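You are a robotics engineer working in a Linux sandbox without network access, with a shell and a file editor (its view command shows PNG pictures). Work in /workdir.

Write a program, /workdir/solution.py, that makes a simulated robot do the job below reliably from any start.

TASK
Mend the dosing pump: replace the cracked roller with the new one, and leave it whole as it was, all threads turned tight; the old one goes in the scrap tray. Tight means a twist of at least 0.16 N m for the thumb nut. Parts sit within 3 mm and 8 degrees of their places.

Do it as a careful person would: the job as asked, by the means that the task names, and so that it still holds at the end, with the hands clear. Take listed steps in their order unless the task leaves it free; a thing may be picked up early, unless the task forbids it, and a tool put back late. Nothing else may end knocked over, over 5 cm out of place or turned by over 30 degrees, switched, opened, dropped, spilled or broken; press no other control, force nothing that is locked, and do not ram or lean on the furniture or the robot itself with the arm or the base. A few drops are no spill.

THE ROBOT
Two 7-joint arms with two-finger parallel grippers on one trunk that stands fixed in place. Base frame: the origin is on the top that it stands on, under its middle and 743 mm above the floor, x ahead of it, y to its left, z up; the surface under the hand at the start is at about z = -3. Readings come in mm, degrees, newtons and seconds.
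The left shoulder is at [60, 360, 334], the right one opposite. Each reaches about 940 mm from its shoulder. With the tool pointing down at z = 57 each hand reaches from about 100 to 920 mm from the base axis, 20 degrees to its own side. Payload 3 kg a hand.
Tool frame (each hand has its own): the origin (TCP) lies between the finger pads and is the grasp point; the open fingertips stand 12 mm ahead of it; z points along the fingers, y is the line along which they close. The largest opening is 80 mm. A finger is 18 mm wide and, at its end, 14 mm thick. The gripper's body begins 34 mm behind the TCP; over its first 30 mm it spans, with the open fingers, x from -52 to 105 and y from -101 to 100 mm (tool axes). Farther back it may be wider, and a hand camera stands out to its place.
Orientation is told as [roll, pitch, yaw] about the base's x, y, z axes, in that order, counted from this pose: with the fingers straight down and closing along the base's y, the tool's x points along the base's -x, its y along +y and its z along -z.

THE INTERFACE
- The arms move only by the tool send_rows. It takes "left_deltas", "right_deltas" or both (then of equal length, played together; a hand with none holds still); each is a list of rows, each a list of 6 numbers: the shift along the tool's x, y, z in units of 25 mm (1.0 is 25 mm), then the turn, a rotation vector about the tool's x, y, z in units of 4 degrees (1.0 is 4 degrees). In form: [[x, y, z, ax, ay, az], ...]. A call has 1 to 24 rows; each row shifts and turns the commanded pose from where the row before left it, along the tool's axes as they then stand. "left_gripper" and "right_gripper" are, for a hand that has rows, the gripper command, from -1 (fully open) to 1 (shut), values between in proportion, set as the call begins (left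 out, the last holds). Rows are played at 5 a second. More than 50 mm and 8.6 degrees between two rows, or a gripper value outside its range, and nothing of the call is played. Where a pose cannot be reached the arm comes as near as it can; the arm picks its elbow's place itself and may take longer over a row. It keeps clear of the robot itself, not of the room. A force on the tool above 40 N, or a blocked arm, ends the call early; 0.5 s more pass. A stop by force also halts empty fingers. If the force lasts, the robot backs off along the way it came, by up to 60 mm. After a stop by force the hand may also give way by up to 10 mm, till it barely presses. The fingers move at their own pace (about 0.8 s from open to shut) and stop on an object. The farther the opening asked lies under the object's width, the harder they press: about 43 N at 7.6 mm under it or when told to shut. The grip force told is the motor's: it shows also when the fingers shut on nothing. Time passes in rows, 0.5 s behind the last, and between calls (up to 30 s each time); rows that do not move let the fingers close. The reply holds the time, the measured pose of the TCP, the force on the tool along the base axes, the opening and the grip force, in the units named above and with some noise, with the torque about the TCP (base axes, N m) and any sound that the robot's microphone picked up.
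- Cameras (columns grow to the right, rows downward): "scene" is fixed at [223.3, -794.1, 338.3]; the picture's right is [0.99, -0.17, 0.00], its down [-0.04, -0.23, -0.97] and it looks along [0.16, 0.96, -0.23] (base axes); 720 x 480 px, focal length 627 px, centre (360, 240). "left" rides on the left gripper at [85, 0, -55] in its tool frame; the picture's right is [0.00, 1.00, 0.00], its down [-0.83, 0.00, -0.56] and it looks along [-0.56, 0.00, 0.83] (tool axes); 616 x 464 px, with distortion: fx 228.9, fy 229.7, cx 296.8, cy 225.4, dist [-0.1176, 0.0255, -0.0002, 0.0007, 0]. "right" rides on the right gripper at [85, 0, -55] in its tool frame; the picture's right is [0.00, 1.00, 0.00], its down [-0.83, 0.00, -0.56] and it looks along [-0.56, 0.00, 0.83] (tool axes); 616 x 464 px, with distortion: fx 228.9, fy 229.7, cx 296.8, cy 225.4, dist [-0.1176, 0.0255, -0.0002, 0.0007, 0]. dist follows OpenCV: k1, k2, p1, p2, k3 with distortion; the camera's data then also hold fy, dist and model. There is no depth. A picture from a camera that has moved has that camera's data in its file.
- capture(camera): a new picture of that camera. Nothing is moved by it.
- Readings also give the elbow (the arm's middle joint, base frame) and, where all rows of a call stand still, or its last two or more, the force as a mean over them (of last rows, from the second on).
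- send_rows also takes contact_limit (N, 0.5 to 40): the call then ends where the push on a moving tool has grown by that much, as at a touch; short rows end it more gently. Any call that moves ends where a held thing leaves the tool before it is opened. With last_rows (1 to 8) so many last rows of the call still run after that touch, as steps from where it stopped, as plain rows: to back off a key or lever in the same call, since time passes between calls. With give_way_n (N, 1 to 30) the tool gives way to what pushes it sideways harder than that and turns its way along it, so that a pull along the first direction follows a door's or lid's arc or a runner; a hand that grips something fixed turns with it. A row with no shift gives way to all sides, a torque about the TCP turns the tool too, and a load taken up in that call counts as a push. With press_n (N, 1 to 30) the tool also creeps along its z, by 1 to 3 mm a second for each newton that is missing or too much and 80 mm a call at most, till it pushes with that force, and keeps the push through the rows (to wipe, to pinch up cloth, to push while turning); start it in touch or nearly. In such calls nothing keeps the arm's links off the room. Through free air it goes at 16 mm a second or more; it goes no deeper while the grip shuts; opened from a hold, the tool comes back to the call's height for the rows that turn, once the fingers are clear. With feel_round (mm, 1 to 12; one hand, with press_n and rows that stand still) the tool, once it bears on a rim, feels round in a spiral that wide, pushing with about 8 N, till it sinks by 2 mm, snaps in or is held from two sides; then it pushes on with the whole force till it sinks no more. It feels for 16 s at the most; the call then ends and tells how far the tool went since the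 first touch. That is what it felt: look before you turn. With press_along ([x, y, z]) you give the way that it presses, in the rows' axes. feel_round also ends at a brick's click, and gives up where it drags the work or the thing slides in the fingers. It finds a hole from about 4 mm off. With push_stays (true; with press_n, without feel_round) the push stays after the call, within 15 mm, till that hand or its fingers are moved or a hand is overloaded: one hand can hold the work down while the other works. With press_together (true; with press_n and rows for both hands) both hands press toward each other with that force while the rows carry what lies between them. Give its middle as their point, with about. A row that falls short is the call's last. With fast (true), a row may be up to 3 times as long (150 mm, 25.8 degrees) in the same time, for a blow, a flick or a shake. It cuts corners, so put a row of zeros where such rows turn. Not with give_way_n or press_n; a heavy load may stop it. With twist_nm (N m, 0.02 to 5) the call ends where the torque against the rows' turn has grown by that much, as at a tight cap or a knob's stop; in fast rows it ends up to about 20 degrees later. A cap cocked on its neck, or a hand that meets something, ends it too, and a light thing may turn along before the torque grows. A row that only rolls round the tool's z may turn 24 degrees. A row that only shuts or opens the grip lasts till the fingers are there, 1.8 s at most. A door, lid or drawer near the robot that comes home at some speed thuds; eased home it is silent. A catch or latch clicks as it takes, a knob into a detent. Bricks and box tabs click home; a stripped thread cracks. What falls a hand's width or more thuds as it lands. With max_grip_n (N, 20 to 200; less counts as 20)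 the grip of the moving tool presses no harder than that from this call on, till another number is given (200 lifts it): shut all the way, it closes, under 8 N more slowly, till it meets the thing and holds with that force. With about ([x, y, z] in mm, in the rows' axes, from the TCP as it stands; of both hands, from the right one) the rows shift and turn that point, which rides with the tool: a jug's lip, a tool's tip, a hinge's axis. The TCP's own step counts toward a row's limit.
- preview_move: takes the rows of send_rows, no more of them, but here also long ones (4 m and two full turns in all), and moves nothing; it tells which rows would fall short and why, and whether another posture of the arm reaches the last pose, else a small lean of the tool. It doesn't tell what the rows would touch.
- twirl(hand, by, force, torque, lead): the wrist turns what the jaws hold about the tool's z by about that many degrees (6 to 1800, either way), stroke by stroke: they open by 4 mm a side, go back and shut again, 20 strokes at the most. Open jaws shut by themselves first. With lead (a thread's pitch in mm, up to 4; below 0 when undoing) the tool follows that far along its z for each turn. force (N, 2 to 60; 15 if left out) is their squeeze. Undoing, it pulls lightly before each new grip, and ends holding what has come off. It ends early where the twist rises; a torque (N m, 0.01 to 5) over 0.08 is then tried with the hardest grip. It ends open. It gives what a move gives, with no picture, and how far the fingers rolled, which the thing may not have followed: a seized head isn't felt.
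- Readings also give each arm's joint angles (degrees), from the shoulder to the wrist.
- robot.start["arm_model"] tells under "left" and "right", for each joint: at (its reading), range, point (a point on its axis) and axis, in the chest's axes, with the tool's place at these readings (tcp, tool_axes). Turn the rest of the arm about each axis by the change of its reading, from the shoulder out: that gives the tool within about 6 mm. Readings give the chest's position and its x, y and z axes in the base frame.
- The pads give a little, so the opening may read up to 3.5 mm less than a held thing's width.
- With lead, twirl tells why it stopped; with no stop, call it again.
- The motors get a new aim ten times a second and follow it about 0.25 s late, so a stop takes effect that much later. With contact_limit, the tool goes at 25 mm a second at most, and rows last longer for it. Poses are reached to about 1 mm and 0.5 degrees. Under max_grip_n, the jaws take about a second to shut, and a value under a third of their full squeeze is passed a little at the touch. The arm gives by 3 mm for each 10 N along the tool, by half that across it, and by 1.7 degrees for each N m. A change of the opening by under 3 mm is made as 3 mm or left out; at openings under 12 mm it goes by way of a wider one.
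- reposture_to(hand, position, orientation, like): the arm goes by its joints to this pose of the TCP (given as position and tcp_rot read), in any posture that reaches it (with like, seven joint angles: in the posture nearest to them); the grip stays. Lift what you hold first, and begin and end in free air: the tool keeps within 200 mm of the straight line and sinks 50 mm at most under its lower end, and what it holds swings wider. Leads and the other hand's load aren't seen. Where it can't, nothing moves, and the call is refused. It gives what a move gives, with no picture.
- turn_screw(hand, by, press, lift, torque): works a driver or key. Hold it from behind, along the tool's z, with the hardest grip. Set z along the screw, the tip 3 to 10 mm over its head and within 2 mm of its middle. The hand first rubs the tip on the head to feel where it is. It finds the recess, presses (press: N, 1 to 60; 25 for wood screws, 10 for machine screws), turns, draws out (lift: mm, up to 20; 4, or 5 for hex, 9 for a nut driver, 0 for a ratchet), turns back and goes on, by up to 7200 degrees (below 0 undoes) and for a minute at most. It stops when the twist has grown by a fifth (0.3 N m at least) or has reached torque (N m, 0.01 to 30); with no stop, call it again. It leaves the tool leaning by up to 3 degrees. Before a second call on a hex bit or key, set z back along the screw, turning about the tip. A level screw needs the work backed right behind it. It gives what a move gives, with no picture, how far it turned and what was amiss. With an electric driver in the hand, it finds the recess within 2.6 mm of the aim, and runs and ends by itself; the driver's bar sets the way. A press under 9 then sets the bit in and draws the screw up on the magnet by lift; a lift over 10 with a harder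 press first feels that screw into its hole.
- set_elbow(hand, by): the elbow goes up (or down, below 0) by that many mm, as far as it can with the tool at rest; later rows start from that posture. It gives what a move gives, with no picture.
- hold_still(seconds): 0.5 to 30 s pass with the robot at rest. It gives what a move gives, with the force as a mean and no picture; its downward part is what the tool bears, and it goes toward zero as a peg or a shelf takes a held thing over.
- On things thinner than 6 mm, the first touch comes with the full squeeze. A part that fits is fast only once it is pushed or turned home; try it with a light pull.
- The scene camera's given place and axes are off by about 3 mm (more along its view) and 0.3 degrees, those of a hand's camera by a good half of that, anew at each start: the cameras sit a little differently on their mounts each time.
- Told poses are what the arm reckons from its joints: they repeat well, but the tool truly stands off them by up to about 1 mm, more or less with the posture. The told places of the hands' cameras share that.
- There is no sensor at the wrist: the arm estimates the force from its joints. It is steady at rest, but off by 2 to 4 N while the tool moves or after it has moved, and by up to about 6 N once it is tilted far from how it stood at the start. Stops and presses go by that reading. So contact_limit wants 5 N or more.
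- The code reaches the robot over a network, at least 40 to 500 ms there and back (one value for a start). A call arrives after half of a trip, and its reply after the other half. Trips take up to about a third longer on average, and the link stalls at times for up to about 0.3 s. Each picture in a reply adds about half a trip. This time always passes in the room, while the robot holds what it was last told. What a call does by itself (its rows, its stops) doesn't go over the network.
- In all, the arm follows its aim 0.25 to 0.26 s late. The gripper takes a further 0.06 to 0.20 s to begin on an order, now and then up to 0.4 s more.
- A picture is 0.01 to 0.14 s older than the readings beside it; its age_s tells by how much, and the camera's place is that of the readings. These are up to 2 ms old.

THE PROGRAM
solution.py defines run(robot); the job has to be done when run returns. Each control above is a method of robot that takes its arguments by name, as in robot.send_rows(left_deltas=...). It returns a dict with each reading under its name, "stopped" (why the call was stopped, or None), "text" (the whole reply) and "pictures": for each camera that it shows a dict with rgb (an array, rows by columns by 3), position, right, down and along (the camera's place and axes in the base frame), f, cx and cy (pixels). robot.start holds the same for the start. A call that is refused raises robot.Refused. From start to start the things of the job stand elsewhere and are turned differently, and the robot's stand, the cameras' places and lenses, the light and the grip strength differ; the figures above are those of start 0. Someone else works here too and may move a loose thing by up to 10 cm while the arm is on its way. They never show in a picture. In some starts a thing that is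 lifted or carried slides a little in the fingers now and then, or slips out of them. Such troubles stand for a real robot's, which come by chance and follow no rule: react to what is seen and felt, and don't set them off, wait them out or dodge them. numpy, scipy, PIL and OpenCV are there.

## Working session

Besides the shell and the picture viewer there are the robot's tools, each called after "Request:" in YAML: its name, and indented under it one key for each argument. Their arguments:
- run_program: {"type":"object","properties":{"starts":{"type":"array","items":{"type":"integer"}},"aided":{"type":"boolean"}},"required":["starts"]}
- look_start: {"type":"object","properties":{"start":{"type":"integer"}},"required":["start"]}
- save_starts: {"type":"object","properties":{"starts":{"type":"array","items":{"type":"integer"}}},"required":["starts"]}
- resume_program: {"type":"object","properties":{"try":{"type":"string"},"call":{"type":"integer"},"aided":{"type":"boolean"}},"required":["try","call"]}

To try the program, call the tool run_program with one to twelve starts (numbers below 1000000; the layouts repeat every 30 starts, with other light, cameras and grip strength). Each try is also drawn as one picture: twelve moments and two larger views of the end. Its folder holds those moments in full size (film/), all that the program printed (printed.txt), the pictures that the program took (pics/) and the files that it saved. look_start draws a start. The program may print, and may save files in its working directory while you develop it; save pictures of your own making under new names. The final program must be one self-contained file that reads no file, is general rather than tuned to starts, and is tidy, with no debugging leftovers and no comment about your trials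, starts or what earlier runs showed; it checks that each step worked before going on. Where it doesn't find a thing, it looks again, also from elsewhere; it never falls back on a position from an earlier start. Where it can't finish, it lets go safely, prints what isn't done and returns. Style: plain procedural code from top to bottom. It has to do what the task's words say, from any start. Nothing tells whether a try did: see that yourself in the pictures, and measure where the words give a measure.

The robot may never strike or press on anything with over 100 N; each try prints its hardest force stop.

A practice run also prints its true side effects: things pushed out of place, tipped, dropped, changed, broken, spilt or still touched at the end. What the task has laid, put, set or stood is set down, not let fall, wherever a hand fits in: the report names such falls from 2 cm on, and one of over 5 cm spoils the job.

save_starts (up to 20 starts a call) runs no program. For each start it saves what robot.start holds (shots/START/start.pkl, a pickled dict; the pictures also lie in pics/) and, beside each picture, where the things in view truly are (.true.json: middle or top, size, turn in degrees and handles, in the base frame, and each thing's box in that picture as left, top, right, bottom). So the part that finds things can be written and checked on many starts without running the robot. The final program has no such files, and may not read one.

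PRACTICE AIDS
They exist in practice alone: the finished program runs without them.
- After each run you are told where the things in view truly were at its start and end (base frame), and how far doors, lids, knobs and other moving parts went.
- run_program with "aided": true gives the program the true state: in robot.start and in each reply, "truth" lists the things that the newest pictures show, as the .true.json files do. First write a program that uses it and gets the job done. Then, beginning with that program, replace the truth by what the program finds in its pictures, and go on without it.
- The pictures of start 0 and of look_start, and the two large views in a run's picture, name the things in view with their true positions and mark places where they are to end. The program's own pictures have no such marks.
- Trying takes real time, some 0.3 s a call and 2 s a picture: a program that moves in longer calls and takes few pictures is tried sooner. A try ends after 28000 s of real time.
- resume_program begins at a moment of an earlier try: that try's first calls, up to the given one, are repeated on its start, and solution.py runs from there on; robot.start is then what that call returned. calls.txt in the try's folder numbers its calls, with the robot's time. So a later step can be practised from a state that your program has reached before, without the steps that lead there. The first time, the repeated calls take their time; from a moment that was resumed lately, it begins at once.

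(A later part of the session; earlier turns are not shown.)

```bash
cd /workdir/dev && cat src/a_base.py src/c_move.py; cat ed.py resume.py
```

```text
"""Replace the cracked roller of the dosing pump.

The arm that has more room at the pump does the job, guided by its hand camera. The other
one is parked, and only fetches loose parts that the first can't get at.
Cover, thumb nut and rotor plate come off and are laid on the table, the cracked roller
goes into the scrap tray, the new one onto its pin, and the pump is put together again.

Lengths are in mm, angles in degrees. The sizes given here are nominal: they are
multiplied by a scale that is measured by touch, from the table to the top of the cover.
"""
import contextlib
import functools
import itertools
import re
from types import SimpleNamespace

import cv2
import numpy as np
from scipy.ndimage import binary_fill_holes
from scipy.optimize import minimize
from scipy.spatial.transform import Rotation

AXES = np.eye(3)
UP = AXES[2]
TOOL_DOWN = np.diag([-1.0, 1.0, -1.0])
STILL = [0.0] * 6

SHOULDER = (60.0, 360.0, 0.0)           # of the left arm; the right arm is its mirror image
HOME = (330.0, 30.0, 350.0)             # where the hand has room on all sides
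PARK = (500.0, 450.0, 560.0)            # where it is out of the other arm's way
CAMERA = np.array([85.0, 0.0, -55.0])   # in the tool's axes
FINGERTIP = 12.0                        # ahead of the TCP
WRIST = 207.0                           # behind the TCP
WRIST_NEAR, WRIST_FAR = 308.0, 750.0    # from the shoulder: the arm is cramped nearer, and stretched farther
WRIST_X = 140.0                         # behind this, the trunk is in the way
SHOULDER_ROOM = 200.0                   # how far the wrist keeps from the other arm's shoulder
YAW_RANGE = (-200.0, 40.0)              # what the left wrist allows
PITCH_RANGE = (-30.0, 45.0)             # what the hand's body allows close to the table
SPARE = 14.0                            # how much wider than a part the jaws are opened
BODY_ROW = 380                          # below this row a picture shows the gripper's body

BOX_TOP, RING_TOP, PIN_TOP, STUD_TOP, COVER_TOP = 49.5, 60.0, 81.0, 97.0, 110.0
PIN_CIRCLE = 18.5
OVER_TWO_EYES = 45.5                    # the width of the rotor plate
NUT_RIM = 2.6                           # the middle of the knurled rim, over the middle of the nut
THREAD_PITCH = 1.25
NUT_TORQUE = 0.25                       # N m; tight is 0.16
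LEAFLET_LEAN = 61.0
TRAY_HEIGHT = 27.0

SURE = dict(dark=0.4, yellow=0.52, red=0.5, brown=0.4, pale=0.6)   # the likeness from which a part counts as seen
SURE_AFLOAT = 0.62                      # the same, for a part that seems to rest on nothing

CELL = 3.0                              # of the map of the table
MAP_X, MAP_Y = np.meshgrid(np.arange(90, 700, CELL), np.arange(-520, 580, CELL), indexing="ij")

job = SimpleNamespace()                 # all that is known about the robot and the room


class Trouble(Exception):
    """A step didn't work out."""


class OutOfReach(Trouble):
    """The arm has fallen short of a pose."""


# ---------------------------------------------------------------- geometry

def norm(vector):
    return float(np.linalg.norm(vector))


def wrap(angle, about=0.0, period=360.0):
    return (angle - about + period / 2) % period - period / 2 + about


def heading(vector):
    return float(np.degrees(np.arctan2(vector[1], vector[0])))


def toward(angle):
    return np.array([np.cos(np.radians(angle)), np.sin(np.radians(angle)), 0.0])


def tilt_of(axis):
    return float(np.degrees(np.arccos(np.clip(axis[2], -1, 1))))


def turned(yaw, pitch=0.0):
    return Rotation.from_euler("ZY", [yaw, pitch], degrees=True).as_matrix()


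def tool_axes(yaw, pitch):
    """A positive pitch raises the camera's side of the hand."""
    return turned(yaw, pitch) @ TOOL_DOWN


def at_height(point, z):
    return np.array([point[0], point[1], z], float)


def ramp(values, zero, one):
    return np.clip((values - zero) / (one - zero), 0, 1)


def blur(image, sigma):
    return cv2.GaussianBlur(image, (0, 0), sigma)


# ---------------------------------------------------------------- the parts

def disc(radius, low, high, shade=1.0, end_shade=None, at=(0, 0)):
    """A round piece of a part, with the shades that it has in the part's colour map."""
    angles = np.linspace(0, 2 * np.pi, 36, endpoint=False)
    return prism(radius * np.c_[np.cos(angles), np.sin(angles)] + at, low, high, shade, end_shade)


def prism(outline, low, high, shade=1.0, end_shade=None):
    corners = np.c_[np.tile(outline, (2, 1)), np.repeat([low, high], len(outline))]
    return corners, shade, shade if end_shade is None else end_shade


def make_part(name, colour, pieces, body, rests, width, tip, seat_height):
    """The origin of a part is the middle of the cylinder that it is gripped by.

    pieces: how it looks, from the bottom up. body: the cylinders (radius, low, high, x, y) that it fills.
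    rests: the tilts at which it comes to rest on a flat top. width: the opening that the jaws read on it.
    tip: where the fingertips stand along its axis. seat_height: of its origin over the table when it is fitted.
    """
    rims = np.vstack([disc(radius, low, high, at=at)[0] for radius, low, high, *at in body])
    return SimpleNamespace(name=name, colour=colour, pieces=pieces, body=body, rests=rests, width=width, tip=tip,
                           seat_height=seat_height, rims=rims, foot=-rims[:, 2].min(), radius=rims[:, 0].max(),
                           p=None, R=AXES, grip_yaw=0.0, beyond=None, crowded_by=None,
                           fitted=False, seat=None, seat_yaw=0.0, seat_grip_yaw=0.0)


def make_roller(name, colour, pieces):
    return make_part(name, colour, pieces, [(10, -11, 11, 0, 0)], (0, 90), 18.4, 0.0, 64.0)


def make_parts():
    arms, eyes = [], []
    for angle in (0, 120, 240):
        along, across = PIN_CIRCLE * toward(angle)[:2], 5.3 * toward(angle + 90)[:2]
        arms += [prism([across, -across, along - across, along + across], -7.5, -3.5),
                 disc(7.3, -7.5, -3.3, at=along), disc(3.3, -3.3, -3.3, 0, at=along)]
        eyes.append((7.3, -7.5, -3.3, *along))
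    job.cover = make_part("cover", "dark", [disc(45, -13, -13, -0.3), disc(10, -12, -6), disc(14.15, -6, 6)],
                          [(45, -72.5, -12, 0, 0), (14.5, -12, 6, 0, 0)], (0, 90), 27.9, -10.5, 122.0)
    job.nut = make_part("thumb nut", "yellow", [disc(6.5, -7.5, -2.3), disc(14.3, -2.3, 7.5)],
                        [(6.5, -7.5, -2.3, 0, 0), (14.5, -2.3, 7.5, 0, 0)], (0, 90, 180), 27.9, -5.5, 95.5)
    job.plate = make_part("rotor plate", "red", arms + [disc(11, -7.5, 6.5)],
                          eyes + [(11, -7.5, 7.5, 0, 0)], (0, 117, 180), 20.5, -1.1, 82.5)
    job.old = make_roller("cracked roller", "brown", [disc(10, -11, 11)])
    job.new = make_roller("new roller", "pale",
                          [disc(3.4, -11, -11, 0), disc(10, -11, 11, 0.65, 1), disc(3.4, 11, 11, 0)])
    job.bore = SimpleNamespace(colour="hole", pieces=[disc(3.4, 11, 11)])
    job.parts = [job.cover, job.nut, job.plate, job.old, job.new]


def is_roller(part):
    return part is job.old or part is job.new


def loose_parts(but):
    return [part for part in job.parts if part is not but and part.p is not None and not part.fitted]


def height(nominal):
    return job.table + nominal * job.scale


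def lowest(part, R):
    """How far the part reaches under its origin in the attitude R."""
    return -job.scale * (part.rims @ R[2]).min()


# ---------------------------------------------------------------- room to move

def block(middle, R, half):
    """An obstacle: a box by its three half sizes, or a cylinder by its radius and half height."""
    return np.asarray(middle, float), R, np.asarray(half, float)


def standing(place, yaw, half, top):
    return block(at_height(place, (job.table + top) / 2), turned(yaw), [*half, (top - job.table) / 2])


def part_blocks(part):
    return [block(part.p + job.scale * part.R @ [x, y, (low + high) / 2], part.R,
                  job.scale * np.array([radius, (high - low) / 2])) for radius, low, high, x, y in part.body]


def pump_blocks():
    """Box, flange, ring and rotor; then the hose nozzles and the stud, which are too thin to hide anything."""
    if job.pump is None:
        return []
    s, yaw = job.scale, job.pump_yaw
    return [standing(job.pump, yaw, [58 * s, 73 * s], height(BOX_TOP)),
            standing(job.pump, yaw, [59 * s, 88 * s], height(4)),
            standing(job.pump, yaw, [42 * s], height(RING_TOP)),
            standing(job.pump, yaw, [29 * s], height(PIN_TOP)),
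            standing(job.pump + 68 * s * toward(yaw), yaw, [13, 21], height(BOX_TOP)),
            standing(job.pump, yaw, [5], height(STUD_TOP))]


def tray_blocks():
    walls = []
    for side in range(4):
        yaw, half = job.tray.yaw + 90 * side, np.roll(job.tray.half, side)
        walls.append(standing(job.tray.p + (half[0] - 2) * toward(yaw), yaw, [5, half[1] + 3], job.table + TRAY_HEIGHT))
    return walls


def obstacles(but=None):
    blocks = pump_blocks() + job.leaflet + (tray_blocks() if job.tray else [])
    for part in job.parts:
        if part.p is not None and part is not but and part is not job.held:
            blocks += part_blocks(part)
    return blocks


def gap(points, blocks):
    """The least distance from the points to the blocks; negative inside."""
    least = np.inf
    for middle, R, half in blocks:
        local = np.abs((np.atleast_2d(points) - middle) @ R)
        if len(half) == 2:
            local = np.c_[np.hypot(local[:, 0], local[:, 1]), local[:, 2]]
        local = local - half
        least = min(least, (np.linalg.norm(np.maximum(local, 0), axis=1) + np.minimum(local.max(1), 0)).min())
    return least


def finger_boxes(opening):
    inner = opening / 2
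    return [((-9, 9), (side * inner, side * (inner + thick)), span) for side in (-1, 1)
            for thick, span in ((14, (-9, FINGERTIP)), (21, (-17, -9)), (27, (-36, -17)))]


@functools.lru_cache
def hand_points(opening):
    """Points on the skin of the hand and wrist, in the tool's axes."""
    boxes = finger_boxes(opening) + [((-23, 23), (-101, 101), (-55, -35)), ((-33, 33), (-101, 101), (-112, -55)),
                                     ((-52, -25), (-15, 15), (-85, -47)), ((33, 106), (-14, 14), (-90, -54)),
                                     ((-46, 46), (-46, 46), (-240, -112))]
    points = []
    for spans in boxes:
        step = 12 if spans[2][1] > -55 else 25
        grid = np.stack(np.meshgrid(*[np.linspace(a, b, int(abs(b - a) / step) + 2) for a, b in spans]), -1)
        skin = np.ones(grid.shape[:3], bool)
        skin[1:-1, 1:-1, 1:-1] = False
        points.append(grid[skin])
    return np.vstack(points)


def held_points():
    return job.scale * job.held.rims[::2] @ job.hold.R.T + job.hold.p


def placed(points, pose):
    p, yaw, pitch = pose
    return points @ tool_axes(yaw, pitch).T + p


def in_sight(eye, point, margin=0.0):
    return gap(np.linspace(point, eye, 60), pump_blocks()[:4] + job.leaflet) > margin


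# ---------------------------------------------------------------- moving the arm

def make_arm(name, side):
    shoulder, home, park = np.array([SHOULDER, HOME, PARK]) * [1, side, 1]
    return SimpleNamespace(name=name, side=side, shoulder=shoulder, home=home, park=park,
                           yaws=sorted(side * yaw for yaw in YAW_RANGE),
                           camera_error=np.zeros(3), white=None, table_tint=None)


def reach(arm, place):
    return norm((place - arm.shoulder)[:2])


def bearing(place):
    return heading(place - job.arm.shoulder)


def reading(name):
    return job.reply[f"{job.arm.name}_{name}"]


def for_arm(**arguments):
    return {f"{job.arm.name}_{name}": value for name, value in arguments.items()}


def measured():
    R = Rotation.from_euler("xyz", reading("tcp_rot"), degrees=True).as_matrix() @ TOOL_DOWN
    return np.array(reading("position"), float), R


def rebase():
    """Goes on from the measured pose instead of the commanded one."""
    job.p, job.R = measured()
    yaw, job.pitch, _ = Rotation.from_matrix(job.R @ TOOL_DOWN).as_euler("ZYX", degrees=True)
    job.yaw = wrap(yaw, job.arm.side * reading("joint angles")[6] + bearing(job.p))


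def take_in(reply):
    """Keeps track of the hand and of the part in it. Returns why the call was stopped, if it was."""
    job.reply, stopped, part = reply, reply["stopped"] or "", job.held
    short = "out of reach" in reply["text"]
    if stopped or short:
        rebase()
    if part:
        p, R = measured()
        part.p, part.R = p + R @ job.hold.p, R @ job.hold.R
        if "left the tool" in stopped or reading("width") < 0.6 * job.hold.width:
            job.held, part.p = None, at_height(part.p, support_at(part.p) + part.foot)
            raise Trouble(f"the {part.name} has slipped out of the fingers")
    if short:
        raise OutOfReach("the arm falls short of its aim")
    return stopped


def kept_out(p, radius):
    """The point, shifted away from the shoulder to at least that radius."""
    return p + max(0, radius - reach(job.arm, p)) * toward(bearing(p))


def route(start, end, step, turn=7.5):
    """Poses (p, yaw, pitch) from start to end, on a line that bends where it passes close to the shoulder."""
    first, last = (np.r_[p, yaw, pitch, min(reach(job.arm, p), 430)] for p, yaw, pitch in (start, end))
    bow = 1 / np.sinc((bearing(end[0]) - bearing(start[0])) / 360) ** 3
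    count = int(max(1, np.ceil(bow * norm(end[0] - start[0]) / step), np.ceil(norm((last - first)[3:5]) / turn)))
    return [(kept_out(row[:3], row[5]), row[3], row[4]) for row in np.linspace(first, last, count + 1)]


def rows_through(p, R, poses):
    rows = []
    for next_p, yaw, pitch in poses:
        next_R = tool_axes(yaw, pitch)
        turn = Rotation.from_matrix(R.T @ next_R).as_rotvec(degrees=True)
        rows.append(np.r_[R.T @ (next_p - p) / 25, turn / 4].tolist())
        p, R = next_p, next_R
    return rows


def play(poses, **options):
    for first in range(0, len(poses), 24):
        some = poses[first:first + 24]
        rows = rows_through(job.p, job.R, some)
        job.p, job.yaw, job.pitch = some[-1]
        job.R = tool_axes(job.yaw, job.pitch)
        stopped = take_in(job.robot.send_rows(**for_arm(deltas=rows), **options))
        if stopped:
            return stopped
    return ""


def move(p, yaw=None, pitch=None, step=30.0, **options):
    """Moves in a line. Returns why it was stopped, if it was."""
    end = (p, job.yaw if yaw is None else yaw, job.pitch if pitch is None else pitch)
    return play(route((job.p, job.yaw, job.pitch), end, step)[1:], **options)


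def move_freely(p, yaw=None, pitch=None, step=30.0):
    if move(p, yaw, pitch, step):
        raise Trouble("the arm has met something on its way")


def settle(p, yaw, pitch):
    """Moves to a pose nearby and corrects what the arm has missed it by."""
    move_freely(p, yaw, pitch, 12)
    for _ in range(3):
        here, R = measured()
        if norm((here - p)[:2]) < 0.4 and abs(here[2] - p[2]) < 0.8 and norm(R - tool_axes(yaw, pitch)) < 0.015:
            return
        rebase()
        move_freely(p, yaw, pitch, 3)
    if norm(measured()[0] - p) > 3:
        raise Trouble("the arm is held off its aim")


def carried_points():
    points = hand_points(reading("width"))
    return np.vstack([points, held_points()]) if job.held else points


def clear_height(poses, z, margin):
    """The least height of the TCP, from z upward, at which the hand has room in all these poses."""
    points, blocks = carried_points(), obstacles()
    cloud = np.vstack([placed(points, (at_height(p, 0), yaw, pitch)) for p, yaw, pitch in poses])
    z = max(z, job.table + margin - cloud[:, 2].min())
    while gap(cloud + z * UP, blocks) < margin:
        z += 6
    return z


def slack(pose):
    """How far the wrist keeps from where the arm is cramped or stretched, or meets the other one."""
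    wrist = placed(-WRIST * UP, pose)
    out = reach(job.arm, wrist)
    leaning_out = max(0, reach(job.arm, pose[0]) - out)
    return min(out - WRIST_NEAR - 0.7 * leaning_out, WRIST_FAR - out, wrist[0] - WRIST_X,
               *(reach(arm, wrist) - SHOULDER_ROOM for arm in job.arms))


def way_to(pose, step, turn):
    """Up, across and down to the pose, over all that is in the way and round where the arm is cramped."""
    here = (job.p, job.yaw, job.pitch)
    level = [here, pose]
    if min(map(slack, route(here, pose, 15))) < min(0, slack(here), slack(pose)) - 5:
        level[1:1] = [(kept_out(p, 430), yaw, pitch) for p, yaw, pitch in level]
    across = sum((route(a, b, 15) for a, b in zip(level, level[1:])), [])
    z = clear_height(across, min(max(job.p[2], pose[0][2]), 350), 12)
    corners = [here] + [(at_height(p, z), yaw, pitch) for p, yaw, pitch in level] + [pose]
    return [route(a, b, step, turn)[1:] for a, b in zip(corners, corners[1:])
            if norm(a[0] - b[0]) + abs(a[1] - b[1]) + abs(a[2] - b[2]) > 0.01]


def last_row_short(poses):
    """The number of the last of these poses that the arm would fall short of, or 0."""
    text = job.robot.preview_move(**for_arm(deltas=rows_through(job.p, job.R, poses)))["text"]
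    short = re.search(r"fall short: row ([^(]*)", text)
    return max(map(int, re.findall(r"\d+", short.group(1)))) if short else 0


def edge_homeward():
    """Takes a step out of a place where the arm is stretched or hemmed in."""
    here, points, blocks = (job.p, job.yaw, job.pitch), carried_points(), obstacles()
    room = min(gap(placed(points, here), blocks) - 0.5, 8)
    steps = [job.p + length * toward(way) + rise * UP
             for length in (25, 60) for way in range(0, 360, 30) for rise in (0, 30)]
    for p in sorted(steps, key=lambda p: norm(p - job.arm.home)):
        way = route(here, (p, job.yaw, job.pitch), 8)[1:]
        if gap(np.vstack([placed(points, pose) for pose in way]), blocks) > room and not last_row_short(way):
            return move_freely(p, step=12)


def go_to(pose):
    for tries_left in range(3, -1, -1):
        try:
            for leg in way_to(pose, 22 if job.held else 35, 7):
                if norm(measured()[0] - job.p) > 1.5:
                    rebase()
                if play(leg):
                    raise Trouble("the arm has met something on its way")
            return
        except OutOfReach:
            if not tries_left or norm((job.p - pose[0])[:2]) < 40:
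                raise
            edge_homeward()


def straighten_arm():
    """The arm's spare joint drifts as it moves about. This untwists it, high over the table."""
    try:
        go_to((job.arm.home, 0, 0))
    except OutOfReach:
        if job.p[2] < height(200):
            raise
    for farther in (0, 40, 80):
        p = job.arm.home + farther * (toward(bearing(job.arm.home)) + 0.4 * UP)
        with contextlib.suppress(job.robot.Refused):
            take_in(job.robot.reposture_to(hand=job.arm.name, position=p.tolist(), orientation=[0, 0, 0],
                                           like=[50, -10, 0, 130, 0, 60, 50]))
            return rebase()


def arm_twist():
    return abs(reading("joint angles")[2])


def travel(p, yaw, pitch):
    if arm_twist() > 40 and not job.held:
        straighten_arm()
    go_to((p, yaw, pitch))


def reachable(*poses):
    """Whether the arm reaches the poses, one after the other, and can rise from the last one."""
    p, yaw, pitch = poses[-1]
    asked = [*poses, (at_height(p, job.table + 80), yaw, pitch), (at_height(p, job.table + 150), yaw, pitch)]
    way = sum(way_to(poses[0], 70, 25), [])[-18:]
    return last_row_short(way + asked) <= len(way)


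def feel_down(z, expected, limit=6.0):
    """Lowers the hand toward z till it touches. A stop well above the expected height has to repeat to count."""
    for _ in range(2):
        if not move(at_height(job.p, z), step=2, contact_limit=limit):
            return False
        if job.p[2] < expected + 2:
            break
        limit += 2
    return True


def press(newtons, rows=8):
    """Pushes along the tool with that force."""
    take_in(job.robot.send_rows(**for_arm(deltas=[STILL] * rows), press_n=newtons))
    rebase()


def set_jaws(opening):
    take_in(job.robot.send_rows(**for_arm(deltas=[STILL], gripper=1 - opening / 40)))


def opening_for(part):
    return SPARE + (job.hold.width if part is job.held else part.width * job.scale)


def let_go():
    opening, job.held = opening_for(job.held), None
    set_jaws(opening)


# ---------------------------------------------------------------- looking

def capture():
    return job.robot.capture(camera=job.arm.name)["pictures"][job.arm.name]


def look():
    return make_view(capture(), measured()[1], reading("width"))


def use_arm(arm):
    """Goes on with that arm and its camera; the other arm is parked out to its side."""
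    if job.arm is not arm:
        go_to((job.arm.park, 0, 0))
        job.arm, job.failed_grips = arm, []
        rebase()
    if arm.white is None:
        travel(np.array([400.0, 200.0 * arm.side, 345.0]), 0, 20)
        learn_colours(capture())


def stance(place):
    """A yaw and pitch in which the arm can hold the camera over that place."""
    lean = np.clip((420 - reach(job.arm, place)) / 180, 0, 1)
    return lean * np.clip(bearing(place), -60, 60), lean * 30


def look_from(eye, yaw, pitch):
    """A picture with the camera as near to that place as there is room and reach for."""
    p = eye - tool_axes(yaw, pitch) @ CAMERA
    with contextlib.suppress(OutOfReach):
        travel(at_height(p, clear_height([(p, yaw, pitch)], p[2], 15)), yaw, pitch)
    return look()


def look_closely(point, distance=130.0, least_pitch=0.0):
    """Two pictures from the sides and one from straight above. By the leaflet, the hand turns round to get near."""
    yaw, pitch = stance(point)
    if max(pitch, least_pitch) == 0 and gap(point, job.leaflet) < 55:
        yaw = -170 * job.arm.side
    above = point + distance * UP
    eyes = [above + 65 * toward(yaw + side) for side in (90, -90, 0, 45, -45)]
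    eyes.sort(key=lambda eye: not in_sight(eye, point + 0.15 * (eye - point), 10))
    return [look_from(eye, yaw, max(pitch, least_pitch)) for eye in eyes[:2] + [above]]


def look_over_table(wider=False):
    """Pictures of the whole work area from high above."""
    places = [(400, 200), (520, 50), (400, -100), (290, 30)]
    if wider:
        places = [(380, 380), (520, 330), (540, -20), (440, -200), (310, -200)]
    views = []
    for place in places:
        with contextlib.suppress(OutOfReach):
            travel(at_height(place, 345), 0, 20)
        views.append(look())
    return views


def pin_down(part, point):
    """Looks at a point from close by and, if the part is there, notes its pose. Tells whether it is."""
    views = look_closely(point)
    support = max(support_at(point), point[2] - max(part.foot, part.radius) - 3)
    p, R, likes = exact_pose(part, views, point, support, 14)
    sure = SURE[part.colour] if afloat(part, p, R) < 8 or over_head(p) else SURE_AFLOAT
    if np.median(likes) < sure or likes[-1] < 0.7 * sure or is_another(part, p):
        return False
    if tilt_of(R[:, 2]) < (25 if part is job.nut and p[2] < support_at(p) + part.foot + 2 else 7):
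        R = turned(heading(R[:, 0]))
    part.p, part.R = p - afloat(part, p, R) * UP if afloat(part, p, R) < 3 else p, R
    return True


def locate(part):
    """Finds a loose part: first where it was last, then round about, then all over the table."""
    if part.p is not None and pin_down(part, part.p):
        return
    last, part.p = part.p, None
    for attempt in range(0 if last is not None else 1, 3):
        views = look_over_table(attempt == 2) if attempt else look_closely(at_height(last, job.table), 310, 22)
        for point in sightings(part, views)[:4]:
            if pin_down(part, point):
                return
    raise Trouble(f"the {part.name} is nowhere to be seen")


def sub(f,a,b):
    s=open('/workdir/dev/src/'+f).read(); assert s.count(a)==1,(f,a,s.count(a)); open('/workdir/dev/src/'+f,'w').write(s.replace(a,b))
def setf(f,name,new):
    import re
    s=open('/workdir/dev/src/'+f).read()
    m=re.search(r'^def %s\(.*?(?=^def |^# ----|^class |\Z)'%name,s,re.M|re.S); assert m,name
    tail='\n\n\n' if m.end()<len(s) else '\n'
    open('/workdir/dev/src/'+f,'w').write(s[:m.start()]+(new.strip('\n')+tail if new.strip() else '')+s[m.end():])

A,B,C,D,J='a_base.py','b_see.py','c_move.py','d_hand.py','e_job.py'
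# resume.py run call bodyfile : builds a debug solution that restores the job state and runs the body
import sys,pickle,base64,zlib,subprocess
run,call,body=sys.argv[1],int(sys.argv[2]),sys.argv[3]
snap=[s for s in pickle.load(open(f'/workdir/dev/runs/{run}/snap.pkl','rb')) if s[0]==call][-1]
code='''
import base64, zlib
def _resumed(robot):
    job.__dict__.update(_pk.loads(zlib.decompress(base64.b64decode(%r))))
    job.robot = robot; job.reply = robot.hold_still(seconds=0.5)
'''%base64.b64encode(zlib.compress(snap[2])).decode()+''.join('    '+l for l in open(body))
open('/tmp/extra.py','w').write(code)
subprocess.run(['python','/workdir/dev/build.py','debug','/tmp/extra.py'],check=True); print(snap[:2])
```

```bash
cd /workdir/dev && cat src/d_hand.py; cat src/z_harness.py
```

```text
# ---------------------------------------------------------------- picking up and setting down

def over_seat(part):
    return part.seat is not None and norm((part.p - part.seat)[:2]) < 3 and tilt_of(part.R[:, 2]) < 7


def in_yaw_range(yaw, period=360.0):
    """The yaws within the wrist's range that are the same as this one."""
    low, high = job.arm.yaws
    return np.arange(wrap(yaw, low + period / 2, period), high, period)


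def grip_pose(part, middle, top, yaw, pitch, aside=0.0):
    """Where the tool stands to grip the part about middle, that far off the pads' own middle.

    top is the way to the end that the part is held by when it is fitted; zero for a grip that has no such end.
    """
    across, _, ahead = tool_axes(yaw, pitch).T
    slant = np.sqrt(1 - np.clip(top @ ahead, -1, 0) ** 2)
    tips = middle + 3 * slant * top + (7 * slant - part.tip * job.scale * (1 - slant)) * ahead + aside * across
    floor = part.p[2] - lowest(part, part.R) + 9 * norm(ahead[:2]) + 1.5
    return at_height(tips, max(tips[2], floor)) - FINGERTIP * ahead, yaw, pitch


def seat_grip(part):
    return grip_pose(part, part.p, UP, part.seat_grip_yaw, 0)


def backed_off(pose, distance):
    p, yaw, pitch = pose
    return p - distance * tool_axes(yaw, pitch)[:, 2], yaw, pitch


def sides_to_grip(part):
    """(cost, way, middle, top, width): the sides from which a part that doesn't stand upright can be gripped."""
    axis, none = part.R[:, 2], np.zeros(3)
    tilt = tilt_of(axis)
    if part is job.plate and tilt > 60:
        spokes, chord = [part.R @ toward(angle) for angle in (0, 120, 240)], PIN_CIRCLE / 2 - 2.5 * (tilt > 150)
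        return [(0, heading(np.cross(spoke, axis)) - 90, part.p - job.scale * (chord * spoke + 5.4 * axis),
                 none, OVER_TWO_EYES) for spoke in spokes if abs(np.cross(spoke, axis)[2]) < 0.5]
    if tilt > 150:
        return [(0, way, part.p, axis, part.width) for way in range(0, 360, 15)]
    sides = [(0, heading(axis), part.p, axis, part.width)]
    if tilt > 60 and is_roller(part):
        sides.append((0, heading(-axis), part.p, -axis, part.width))
    if abs(tilt - 90) < 25 and part is not job.cover:
        sides += [(100, heading(axis) + turn, part.p, none, 2 * part.foot - 1) for turn in (90, -90)]
    return sides


def grip_choices(part):
    """(cost, middle, top, yaw, pitch, width): the grips on the part; those that can set it upright cost least."""
    axis, choices = part.R[:, 2], []
    tilt = tilt_of(axis)
    if tilt < 30:
        yaws = in_yaw_range(heading(part.R[:, 0]), 60) if part is job.plate else in_yaw_range(part.grip_yaw, 15)
        for yaw, pitch in itertools.product(yaws, (0, -15, 15, -30, 30, 40)):
            choices.append((3 * tilt + 3 * abs(pitch) + 100 * (pitch != 0) + abs(yaw - part.grip_yaw) / 10,
                            part.p, axis, yaw, pitch, part.width))
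    for cost, way, middle, top, width in sides_to_grip(part) if tilt >= 7 else []:
        for turn, limit in ((0, PITCH_RANGE[1]), (180, PITCH_RANGE[0])):
            for yaw, share in itertools.product(in_yaw_range(way + turn), (1, 0.67, 0.33, 0, -0.5)):
                pitch = share * np.clip(limit, -tilt, tilt)
                choices.append((cost + tilt - abs(pitch) + tilt * (1 - share) + abs(yaw) / 20,
                                middle, top, yaw, pitch, width))
    return choices


def grips_with_room(part):
    """(cost, pose, width, opening), the best first. In a tight spot the fingers also open less or keep off a little."""
    blocks, grips = obstacles(but=part), []
    for cost, *grip, width in grip_choices(part):
        width *= job.scale
        for shallow, spare, aside in itertools.product((0, 4.5), (SPARE, SPARE / 2), (0, -4, 4)):
            pose, hand = backed_off(grip_pose(part, *grip, aside), shallow), hand_points(width + spare)
            room = gap(np.vstack([placed(hand, pose), placed(hand, backed_off(pose, 42))]), blocks)
            if room > 0 and gap(placed(hand_points(width + 4), pose), part_blocks(part)) > -1:
                failures = sum(ramp(abs(wrap(pose[1] - yaw, 0, 180)) + abs(pose[2] - pitch), 70, 0)
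                               for p, yaw, pitch in job.failed_grips if norm(pose[0] - p) < 20)
                risk = 200 * failures + 4 * max(0, -slack(pose)) + 3 * max(0, 10 - room) + 30 * max(0, 3 - room)
                grips.append((cost + risk + 8 * abs(aside) + 6 * (SPARE - spare) + 14 * shallow,
                              pose, width, width + spare))
            if abs(room) > 10:
                break
    return sorted(grips, key=lambda choice: choice[0])


def choose_grip(part):
    """The best grip that has room and is within reach, as (pose, width, opening)."""
    if over_seat(part):
        return seat_grip(part), part.width * job.scale, opening_for(part)
    grips = grips_with_room(part)
    for _, pose, width, opening in grips[:40]:
        if reachable(backed_off(pose, 42), pose):
            return pose, width, opening
    near = [other for other in loose_parts(part)
            if other is not job.old and norm((other.p - part.p)[:2]) < 25 + 3 * other.radius]
    part.crowded_by = min(near, key=lambda other: norm(other.p - part.p), default=None)
    part.beyond = job.arm
    raise Trouble(f"there is no room to grip the {part.name}")


def still_there(part):
    """A last look before the fingers go down round the part."""
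    view = look()
    if not in_sight(eye_of(view), part.p, 0.5 * min(part.radius, 14)):
        return True
    p = triangulate(part, [view], part.p, part.R, 8)
    p, _, likes = refine(part, [view], p, part.R, AXES[:2])
    return norm(p - part.p) < (3.5 if job.arm is job.main else 8) and likes[0] > 0.6 * SURE[part.colour]


def note_hold(part):
    """Notes how the part sits in the closed fingers, which have centred and squared it."""
    p, R = measured()
    attitude = R.T @ part.R
    if is_roller(part) and attitude[2, 2] > 0:
        attitude = attitude @ TOOL_DOWN
    axis = attitude[:, 2]
    square = Rotation.align_vectors([axis * ([0, 1, 0] if abs(axis[1]) > 0.7 else [1, 0, 1])], [axis])[0].as_matrix()
    job.held, part.fitted, part.beyond = part, False, None
    job.hold = SimpleNamespace(p=R.T @ (part.p - p) * [1, 0, 1], R=square @ attitude,
                               pitch=job.pitch, width=reading("width"), bias=0)
    part.p, part.R = p + R @ job.hold.p, R @ job.hold.R


def go_round(part, pose):
    """Brings the open fingers to their grip pose, by feel and slowly at the end."""
    near = (job.p, job.yaw, job.pitch)
    way = route(near, backed_off(pose, 5), 4)[1:] + route(backed_off(pose, 5), pose, 1.3)[1:]
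    if play(way, contact_limit=7):
        if norm(job.p - pose[0]) > 2.5:
            raise Trouble(f"the fingers have met something on the way to the {part.name}")
        pose = (at_height(pose[0], max(pose[0][2], job.p[2] + 0.5)), *pose[1:])
    settle(*pose)


def pick_up(part):
    """Grips the part and lifts it clear. Tells whether it was still where it had been seen."""
    set_jaws(opening_for(part))
    pose, width, opening = choose_grip(part)
    if abs(opening - opening_for(part)) > 1:
        set_jaws(opening)
    job.failed_grips.append(pose)
    travel(*backed_off(pose, 42))
    settle(*backed_off(pose, 34))
    if not part.fitted and not still_there(part):
        job.failed_grips.pop()
        return False
    go_round(part, pose)
    set_jaws(0)
    if abs(reading("width") - width) > 3:
        set_jaws(opening)
        part.fitted = False
        raise Trouble(f"the fingers have missed the {part.name}")
    job.failed_grips.pop()
    note_hold(part)
    part.grip_yaw = pose[1]
    lift_clear()
    return True


def lift_clear():
    """Draws the part up, slowly at first: it may sit tight in its seat, or lie close under something."""
    start, yaw, pitch, part, blocks = job.p, job.yaw, job.pitch, job.held, obstacles()
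    if part is not job.old and in_sight(placed(CAMERA, (start, yaw, pitch)), part.p, 8):
        job.hold.bias = seen_in_hand()
    if support_at(part.p) == job.table and gap(placed(held_points(), (start, yaw, pitch)), blocks) < 4:
        start = max((start + 2 * UP + 8 * toward(way) for way in range(0, 360, 30)),
                    key=lambda p: gap(placed(carried_points(), (p, yaw, pitch)), blocks))
        move_freely(start, step=2)
    move_freely(start + 12 * UP, step=2)
    move_freely(at_height(start, max(start[2] + 32, job.table + 62)), step=5)


def tilt_at(pitch):
    """The tilt of the part in the hand at that pitch of the tool."""
    return tilt_of(tool_axes(0, pitch) @ job.hold.R[:, 2])


def upright_pitch():
    """The pitch of the tool at which the part in the hand stands upright."""
    return float(np.degrees(np.arctan2(job.hold.R[0, 2], -job.hold.R[2, 2])))


def seen_in_hand():
    """How much farther out of the fingers a picture shows the held part than it is thought to sit."""
    part, view = job.held, look()
    mark = job.bore if part is job.new else part
    return max(np.arange(-5, 12, 0.25), key=lambda out: likeness(mark, view, part.p + out * view["tool"][:, 2], part.R))


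def held_squarely():
    depth = FINGERTIP + job.held.tip * job.scale
    return abs(job.hold.pitch) + tilt_at(0) < 4 and abs(job.hold.p[0]) < 2 and -3 < job.hold.p[2] - depth < 5.5


def pose_for(point, yaw, pitch):
    """The pose of the tool that brings the origin of the held part to that point."""
    return point - tool_axes(yaw, pitch) @ job.hold.p, yaw, pitch


def resting_pose(place, support, yaw, pitch):
    return pose_for(at_height(place, support + lowest(job.held, tool_axes(yaw, pitch) @ job.hold.R)), yaw, pitch)


def set_down(pose):
    """Lowers the held part till it touches, and lets go."""
    p, yaw, pitch = pose
    travel(p + 15 * UP, yaw, pitch)
    feel_down(p[2] - 10, p[2])
    part = job.held
    let_go()
    if tilt_of(part.R[:, 2]) < 35:
        part.R = turned(heading(part.R[:, 0]))
    move_freely(*backed_off((job.p, yaw, pitch), 25), step=12)


def free_places(part):
    """Places on the bare table, near the pump but out of the way of the other things, the best first."""
    bare = cv2.distanceTransform((job.taken < 0.5).astype(np.uint8), cv2.DIST_L2, 5) * CELL
    own, main = distances_to(job.arm.shoulder), distances_to(job.main.shoulder)
    cost = distances_to(job.pump) + np.maximum(0, MAP_X - job.pump[0]) + np.maximum(0, 370 - np.minimum(own, main))
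    cost += np.maximum(0, 220 - MAP_X) + 5 * sum(np.maximum(0, 295 - distances_to(arm.shoulder)) for arm in job.arms)
    cost += 500 * ((main < 320) | (main > 700))
    if part is job.cover:
        cost += 6 * np.maximum(0, 240 - distances_to(job.pump))
    keep_off = [(other.p, 170 if other is job.cover or part is job.cover else 90) for other in loose_parts(part)]
    for p, apart in keep_off + [(job.tray.p, 135 + part.radius), (job.p, 50)]:
        cost += 3 * np.maximum(0, apart - distances_to(p))
    usable = (bare > part.radius + 20) & (own > 320) & (own < 700) & (MAP_X > 190)
    return [place for place, value in peaks(np.where(usable, -cost, -np.inf), 200, 16) if value > -np.inf]


def way_to_lay(part):
    """(tilt, pitch): the most upright rest that the wrist can turn the held part to, or near enough to fall into."""
    ways = []
    for rest, pitch in itertools.product(part.rests, np.arange(PITCH_RANGE[0], PITCH_RANGE[1] + 1)):
        miss, allowed = round(abs(tilt_at(pitch) - rest)), 18 if rest else heading([part.foot, part.radius]) - 10
        ways.append(((max(0, miss - allowed), rest, miss, abs(pitch)), rest, pitch))
    return min(ways)[1:]


def lay_aside():
    """Sets the held part down on the table, as upright as it can be, with room for the next grip."""
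    part = job.held
    rest, pitch = way_to_lay(part)
    hand, blocks, places = hand_points(opening_for(part)), obstacles(), free_places(part)
    yaws = sorted(in_yaw_range(part.grip_yaw, 30),
                  key=lambda yaw: abs(yaw - part.grip_yaw) + abs(yaw + 40 * job.arm.side))
    for margin, count in ((15, 50), (5, 50), (15, None), (5, None)):
        for place, yaw in itertools.product(places[:count], yaws):
            pose = resting_pose(place, job.table, yaw, pitch)
            poses = [pose, (pose[0], yaw, 0)]
            poses += [(at_height(place, height(part.radius + 5)), yaw, lean) for lean in PITCH_RANGE if rest]
            cloud = np.vstack([placed(held_points(), pose)] + [placed(hand, other) for other in poses])
            if min(map(slack, poses)) > 0 and gap(cloud, blocks) > margin and \
                    reachable((pose[0] + 15 * UP, yaw, pitch), pose):
                part.grip_yaw = yaw if job.arm is job.main else 0
                return set_down(pose)
    raise Trouble(f"there is no room to set the {part.name} down")


def arm_for(part):
    """The arm that gets at the part best."""
    if part.fitted or part.p is None:
        return job.main
    return min(job.arms, key=lambda arm: (arm is part.beyond, not WRIST_NEAR < reach(arm, part.p) < WRIST_FAR,
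                                          arm is not job.main))


def fetch(part):
    """Ends with the part in the main arm's hand, held any way round."""
    neighbour, part.crowded_by = part.crowded_by, None
    if neighbour and not neighbour.fitted:
        fetch(neighbour)
        lay_aside()
    for _ in range(6):
        use_arm(arm_for(part))
        if not part.fitted:
            locate(part)
            if norm(part.p - job.tray.p) < 130:
                look_at_tray()
        if job.arm is arm_for(part) and pick_up(part):
            if job.arm is job.main:
                return
            lay_aside()
            part.beyond = job.arm
    raise Trouble(f"the {part.name} doesn't stay where it was seen")


def bring_over_seat(part, entry):
    """Ends with the part held squarely, with its foot just over the nominal height entry above its seat."""
    for attempt in range(8):
        if job.held is None:
            fetch(part)
        while held_squarely():
            yaw = part.seat_grip_yaw
            if part is job.cover or part is job.plate:
                yaw = wrap(part.seat_yaw + job.yaw - heading(part.R[:, 0]), np.mean(job.arm.yaws))
                yaw = min(in_yaw_range(yaw, 120), key=lambda other: abs(other - yaw))
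            point = at_height(part.seat, height(entry + part.foot))
            travel(*pose_for(point + 14 * UP, yaw, upright_pitch()))
            slid = seen_in_hand() - job.hold.bias
            if slid < -1.7 and attempt < 5:
                break
            if slid < 1.7:
                return settle(*pose_for(point + 6 * UP, yaw, upright_pitch()))
            job.hold.p = job.hold.p + slid * UP
            take_in(job.reply)
        lay_aside()
    raise Trouble(f"the {part.name} can't be held squarely")




# ================= practice harness (not in the final file)
import pickle as _pk, time as _time, traceback as _tb, sys as _sys, functools as _ft
_L = open('log.txt', 'w'); _T = {}; _REC = []; _SNAP = []; _N = SimpleNamespace(all=0, calls=0, pics=0, depth=0, clock=0)
def _log(*a):
    _L.write('  ' * _N.depth + ' '.join(str(x) for x in a) + '\n'); _L.flush()
def _r(x, n=1): return np.round(np.asarray(x, float), n).tolist()
_NAMES = {'cover': 'pump cover'}
def _truth_origin(part):
    t = _T.get(_NAMES.get(part.name, part.name))
    if not t: return None
    c = np.array(t['centre'])
    if part.name == 'cover' and t['tilt'] < 20: c[2] = t['foot_top_z'][1] - 6 * job.scale
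    if part.name == 'rotor plate': c = c - 4.2 * job.scale * toward(t['yaw'] - 90)
    return c, t['tilt'], t['yaw']
class _Proxy:
    def __init__(s, robot):
        s._r = robot; s.start = robot.start; s.Refused = robot.Refused
    def __getattr__(s, name):
        def call(**kw):
            r = getattr(s._r, name)(**kw)
            _N.all += 1
            if name != 'preview_move': _N.calls += 1
            for t in r.get('truth') or []: _T[t['name']] = t
            rec = {k: v for k, v in r.items() if k != 'pictures'}
            if name == 'capture':
                _N.pics += 1
                pic = dict(r['pictures'][job.arm.name]); cv2.imwrite('v%03d.png' % _N.pics, pic.pop('rgb')[..., ::-1]); rec['pic'] = pic; rec['n'] = _N.pics
                rec['R'] = measured()[1]; rec['width'] = job.reply[job.arm.name + '_width']; rec['tcp'] = measured()[0]
                rec['state'] = dict(arm=job.arm.name, white=job.arm.white, table_tint=job.arm.table_tint, camera_error=job.arm.camera_error.copy(), scale=job.scale, table=job.table)
                _log('. pic', _N.pics, 'call', _N.calls)
            elif name == 'preview_move':
                if 'short' in r['text']: _log('. preview', len(kw[job.arm.name + '_deltas']), r['text'][:130].replace('\n', ' '))
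            else:
                _N.clock = r['clock']
                ex = [l for l in r['text'].split('\n') if not l.startswith(('left_', 'right_', 'chest', 'clock', 'left joints', 'right joints', 'stops so far', 'head pan'))]
                o = {k.split('_')[-1]: round(float(v), 2) for k, v in kw.items() if np.isscalar(v) and k != 'hand'}
                h = ''
                if job.held and r.get('truth') and any(t['name'] == _NAMES.get(job.held.name, job.held.name) for t in r['truth']):
                    c, ti, ya = _truth_origin(job.held); R = Rotation.from_euler('xyz', r[job.arm.name + '_tcp_rot'], degrees=True).as_matrix() @ TOOL_DOWN
                    h = 'HOLD %s err %s tilt %s' % (job.held.name, _r(R.T @ (c - r[job.arm.name + '_position']) - job.hold.p), ti)
                _log('. %d %.0fs' % (_N.calls, r['clock']), job.arm.name[0].upper(), name[:5], len(kw.get(job.arm.name + '_deltas', [])), o or '', r[job.arm.name + '_position'], r[job.arm.name + '_tcp_rot'], 'q%s' % _r(r[job.arm.name + '_joint angles'], 0)[:3] if abs(r[job.arm.name + '_joint angles'][2]) > 40 else '', 'F', _r(r.get(job.arm.name + '_mean force', r[job.arm.name + '_contact_force']), 0), 'w', r[job.arm.name + '_width'], 'T%s' % r[job.arm.name + '_ft_torque'][2] if name == 'hold_still' or 'twist_nm' in kw else '', ex or '', h)
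            _REC.append((name, rec))
            return r
        return call
def _fmt(a):
    if isinstance(a, SimpleNamespace): return getattr(a, 'name', 'ns')
    if isinstance(a, np.ndarray): return str(_r(a)) if a.size <= 6 else 'R(t%.1f y%.1f)' % (tilt_of(a[:, 2]), heading(a[:, 0])) if a.shape == (3, 3) else 'arr'
    if isinstance(a, (list, tuple)): return '[' + ','.join(_fmt(x) for x in a[:4]) + ']'
    if isinstance(a, dict): return 'view'
    if isinstance(a, float): return '%.2f' % a
    return getattr(a, '__name__', str(a))
def _trace(name):
    f = globals()[name]
    @_ft.wraps(f)
    def g(*a, **k):
        tag = ''
        if _N.depth == 0 or name in ('feed_on', 'pick_up', 'lay_aside', 'locate', 'check_seated'):
            st = {k: v for k, v in job.__dict__.items() if k not in ('robot', 'reply')}
            _SNAP.append((_N.all, name, _pk.dumps(st))); tag = '@%d' % _N.all
        _log('>', name, *[_fmt(x) for x in a], tag); _N.depth += 1; t0 = _time.process_time()
        try:
            out = f(*a, **k)
        except Trouble as e:
            _log('!! TROUBLE', e); raise
        finally:
            _N.depth -= 1
        extra = ''
        part = a[0] if a and isinstance(a[0], SimpleNamespace) else job.cover if name in ('sight_knob', 'survey') else None
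        if part is not None and part.p is not None and name in ('pin_down', 'note_seat', 'sight_knob', 'survey', 'check_seated', 'bring_over_seat', 'feed_on') and _truth_origin(part):
            c, ti, ya = _truth_origin(part); extra = 'EST %s %s err %s truetilt %s' % (part.name, _r(part.p), _r(part.p - c), ti)
        if name in ('sight_knob', 'survey'): extra += ' scale %.3f table %.1f cam %s' % (job.scale, job.table, _r(job.arm.camera_error))
        if out is not None or extra: _log('<', name, _fmt(out), extra)
        return out
    globals()[name] = g
for _n in _TRACED: _trace(_n)
_run = run
def run(robot):
    proxy = _Proxy(robot)
    try:
        _before(proxy)
        _resumed(proxy) if _resumed else _run(proxy)
    except Exception:
        _log(_tb.format_exc()); print(_tb.format_exc()[-700:])
    print('clock', _N.clock, 'cpu %.0f' % _time.process_time())
    _pk.dump(_REC, open('rec.pkl', 'wb')); _pk.dump(_SNAP, open('snap.pkl', 'wb'))
_resumed = None
```

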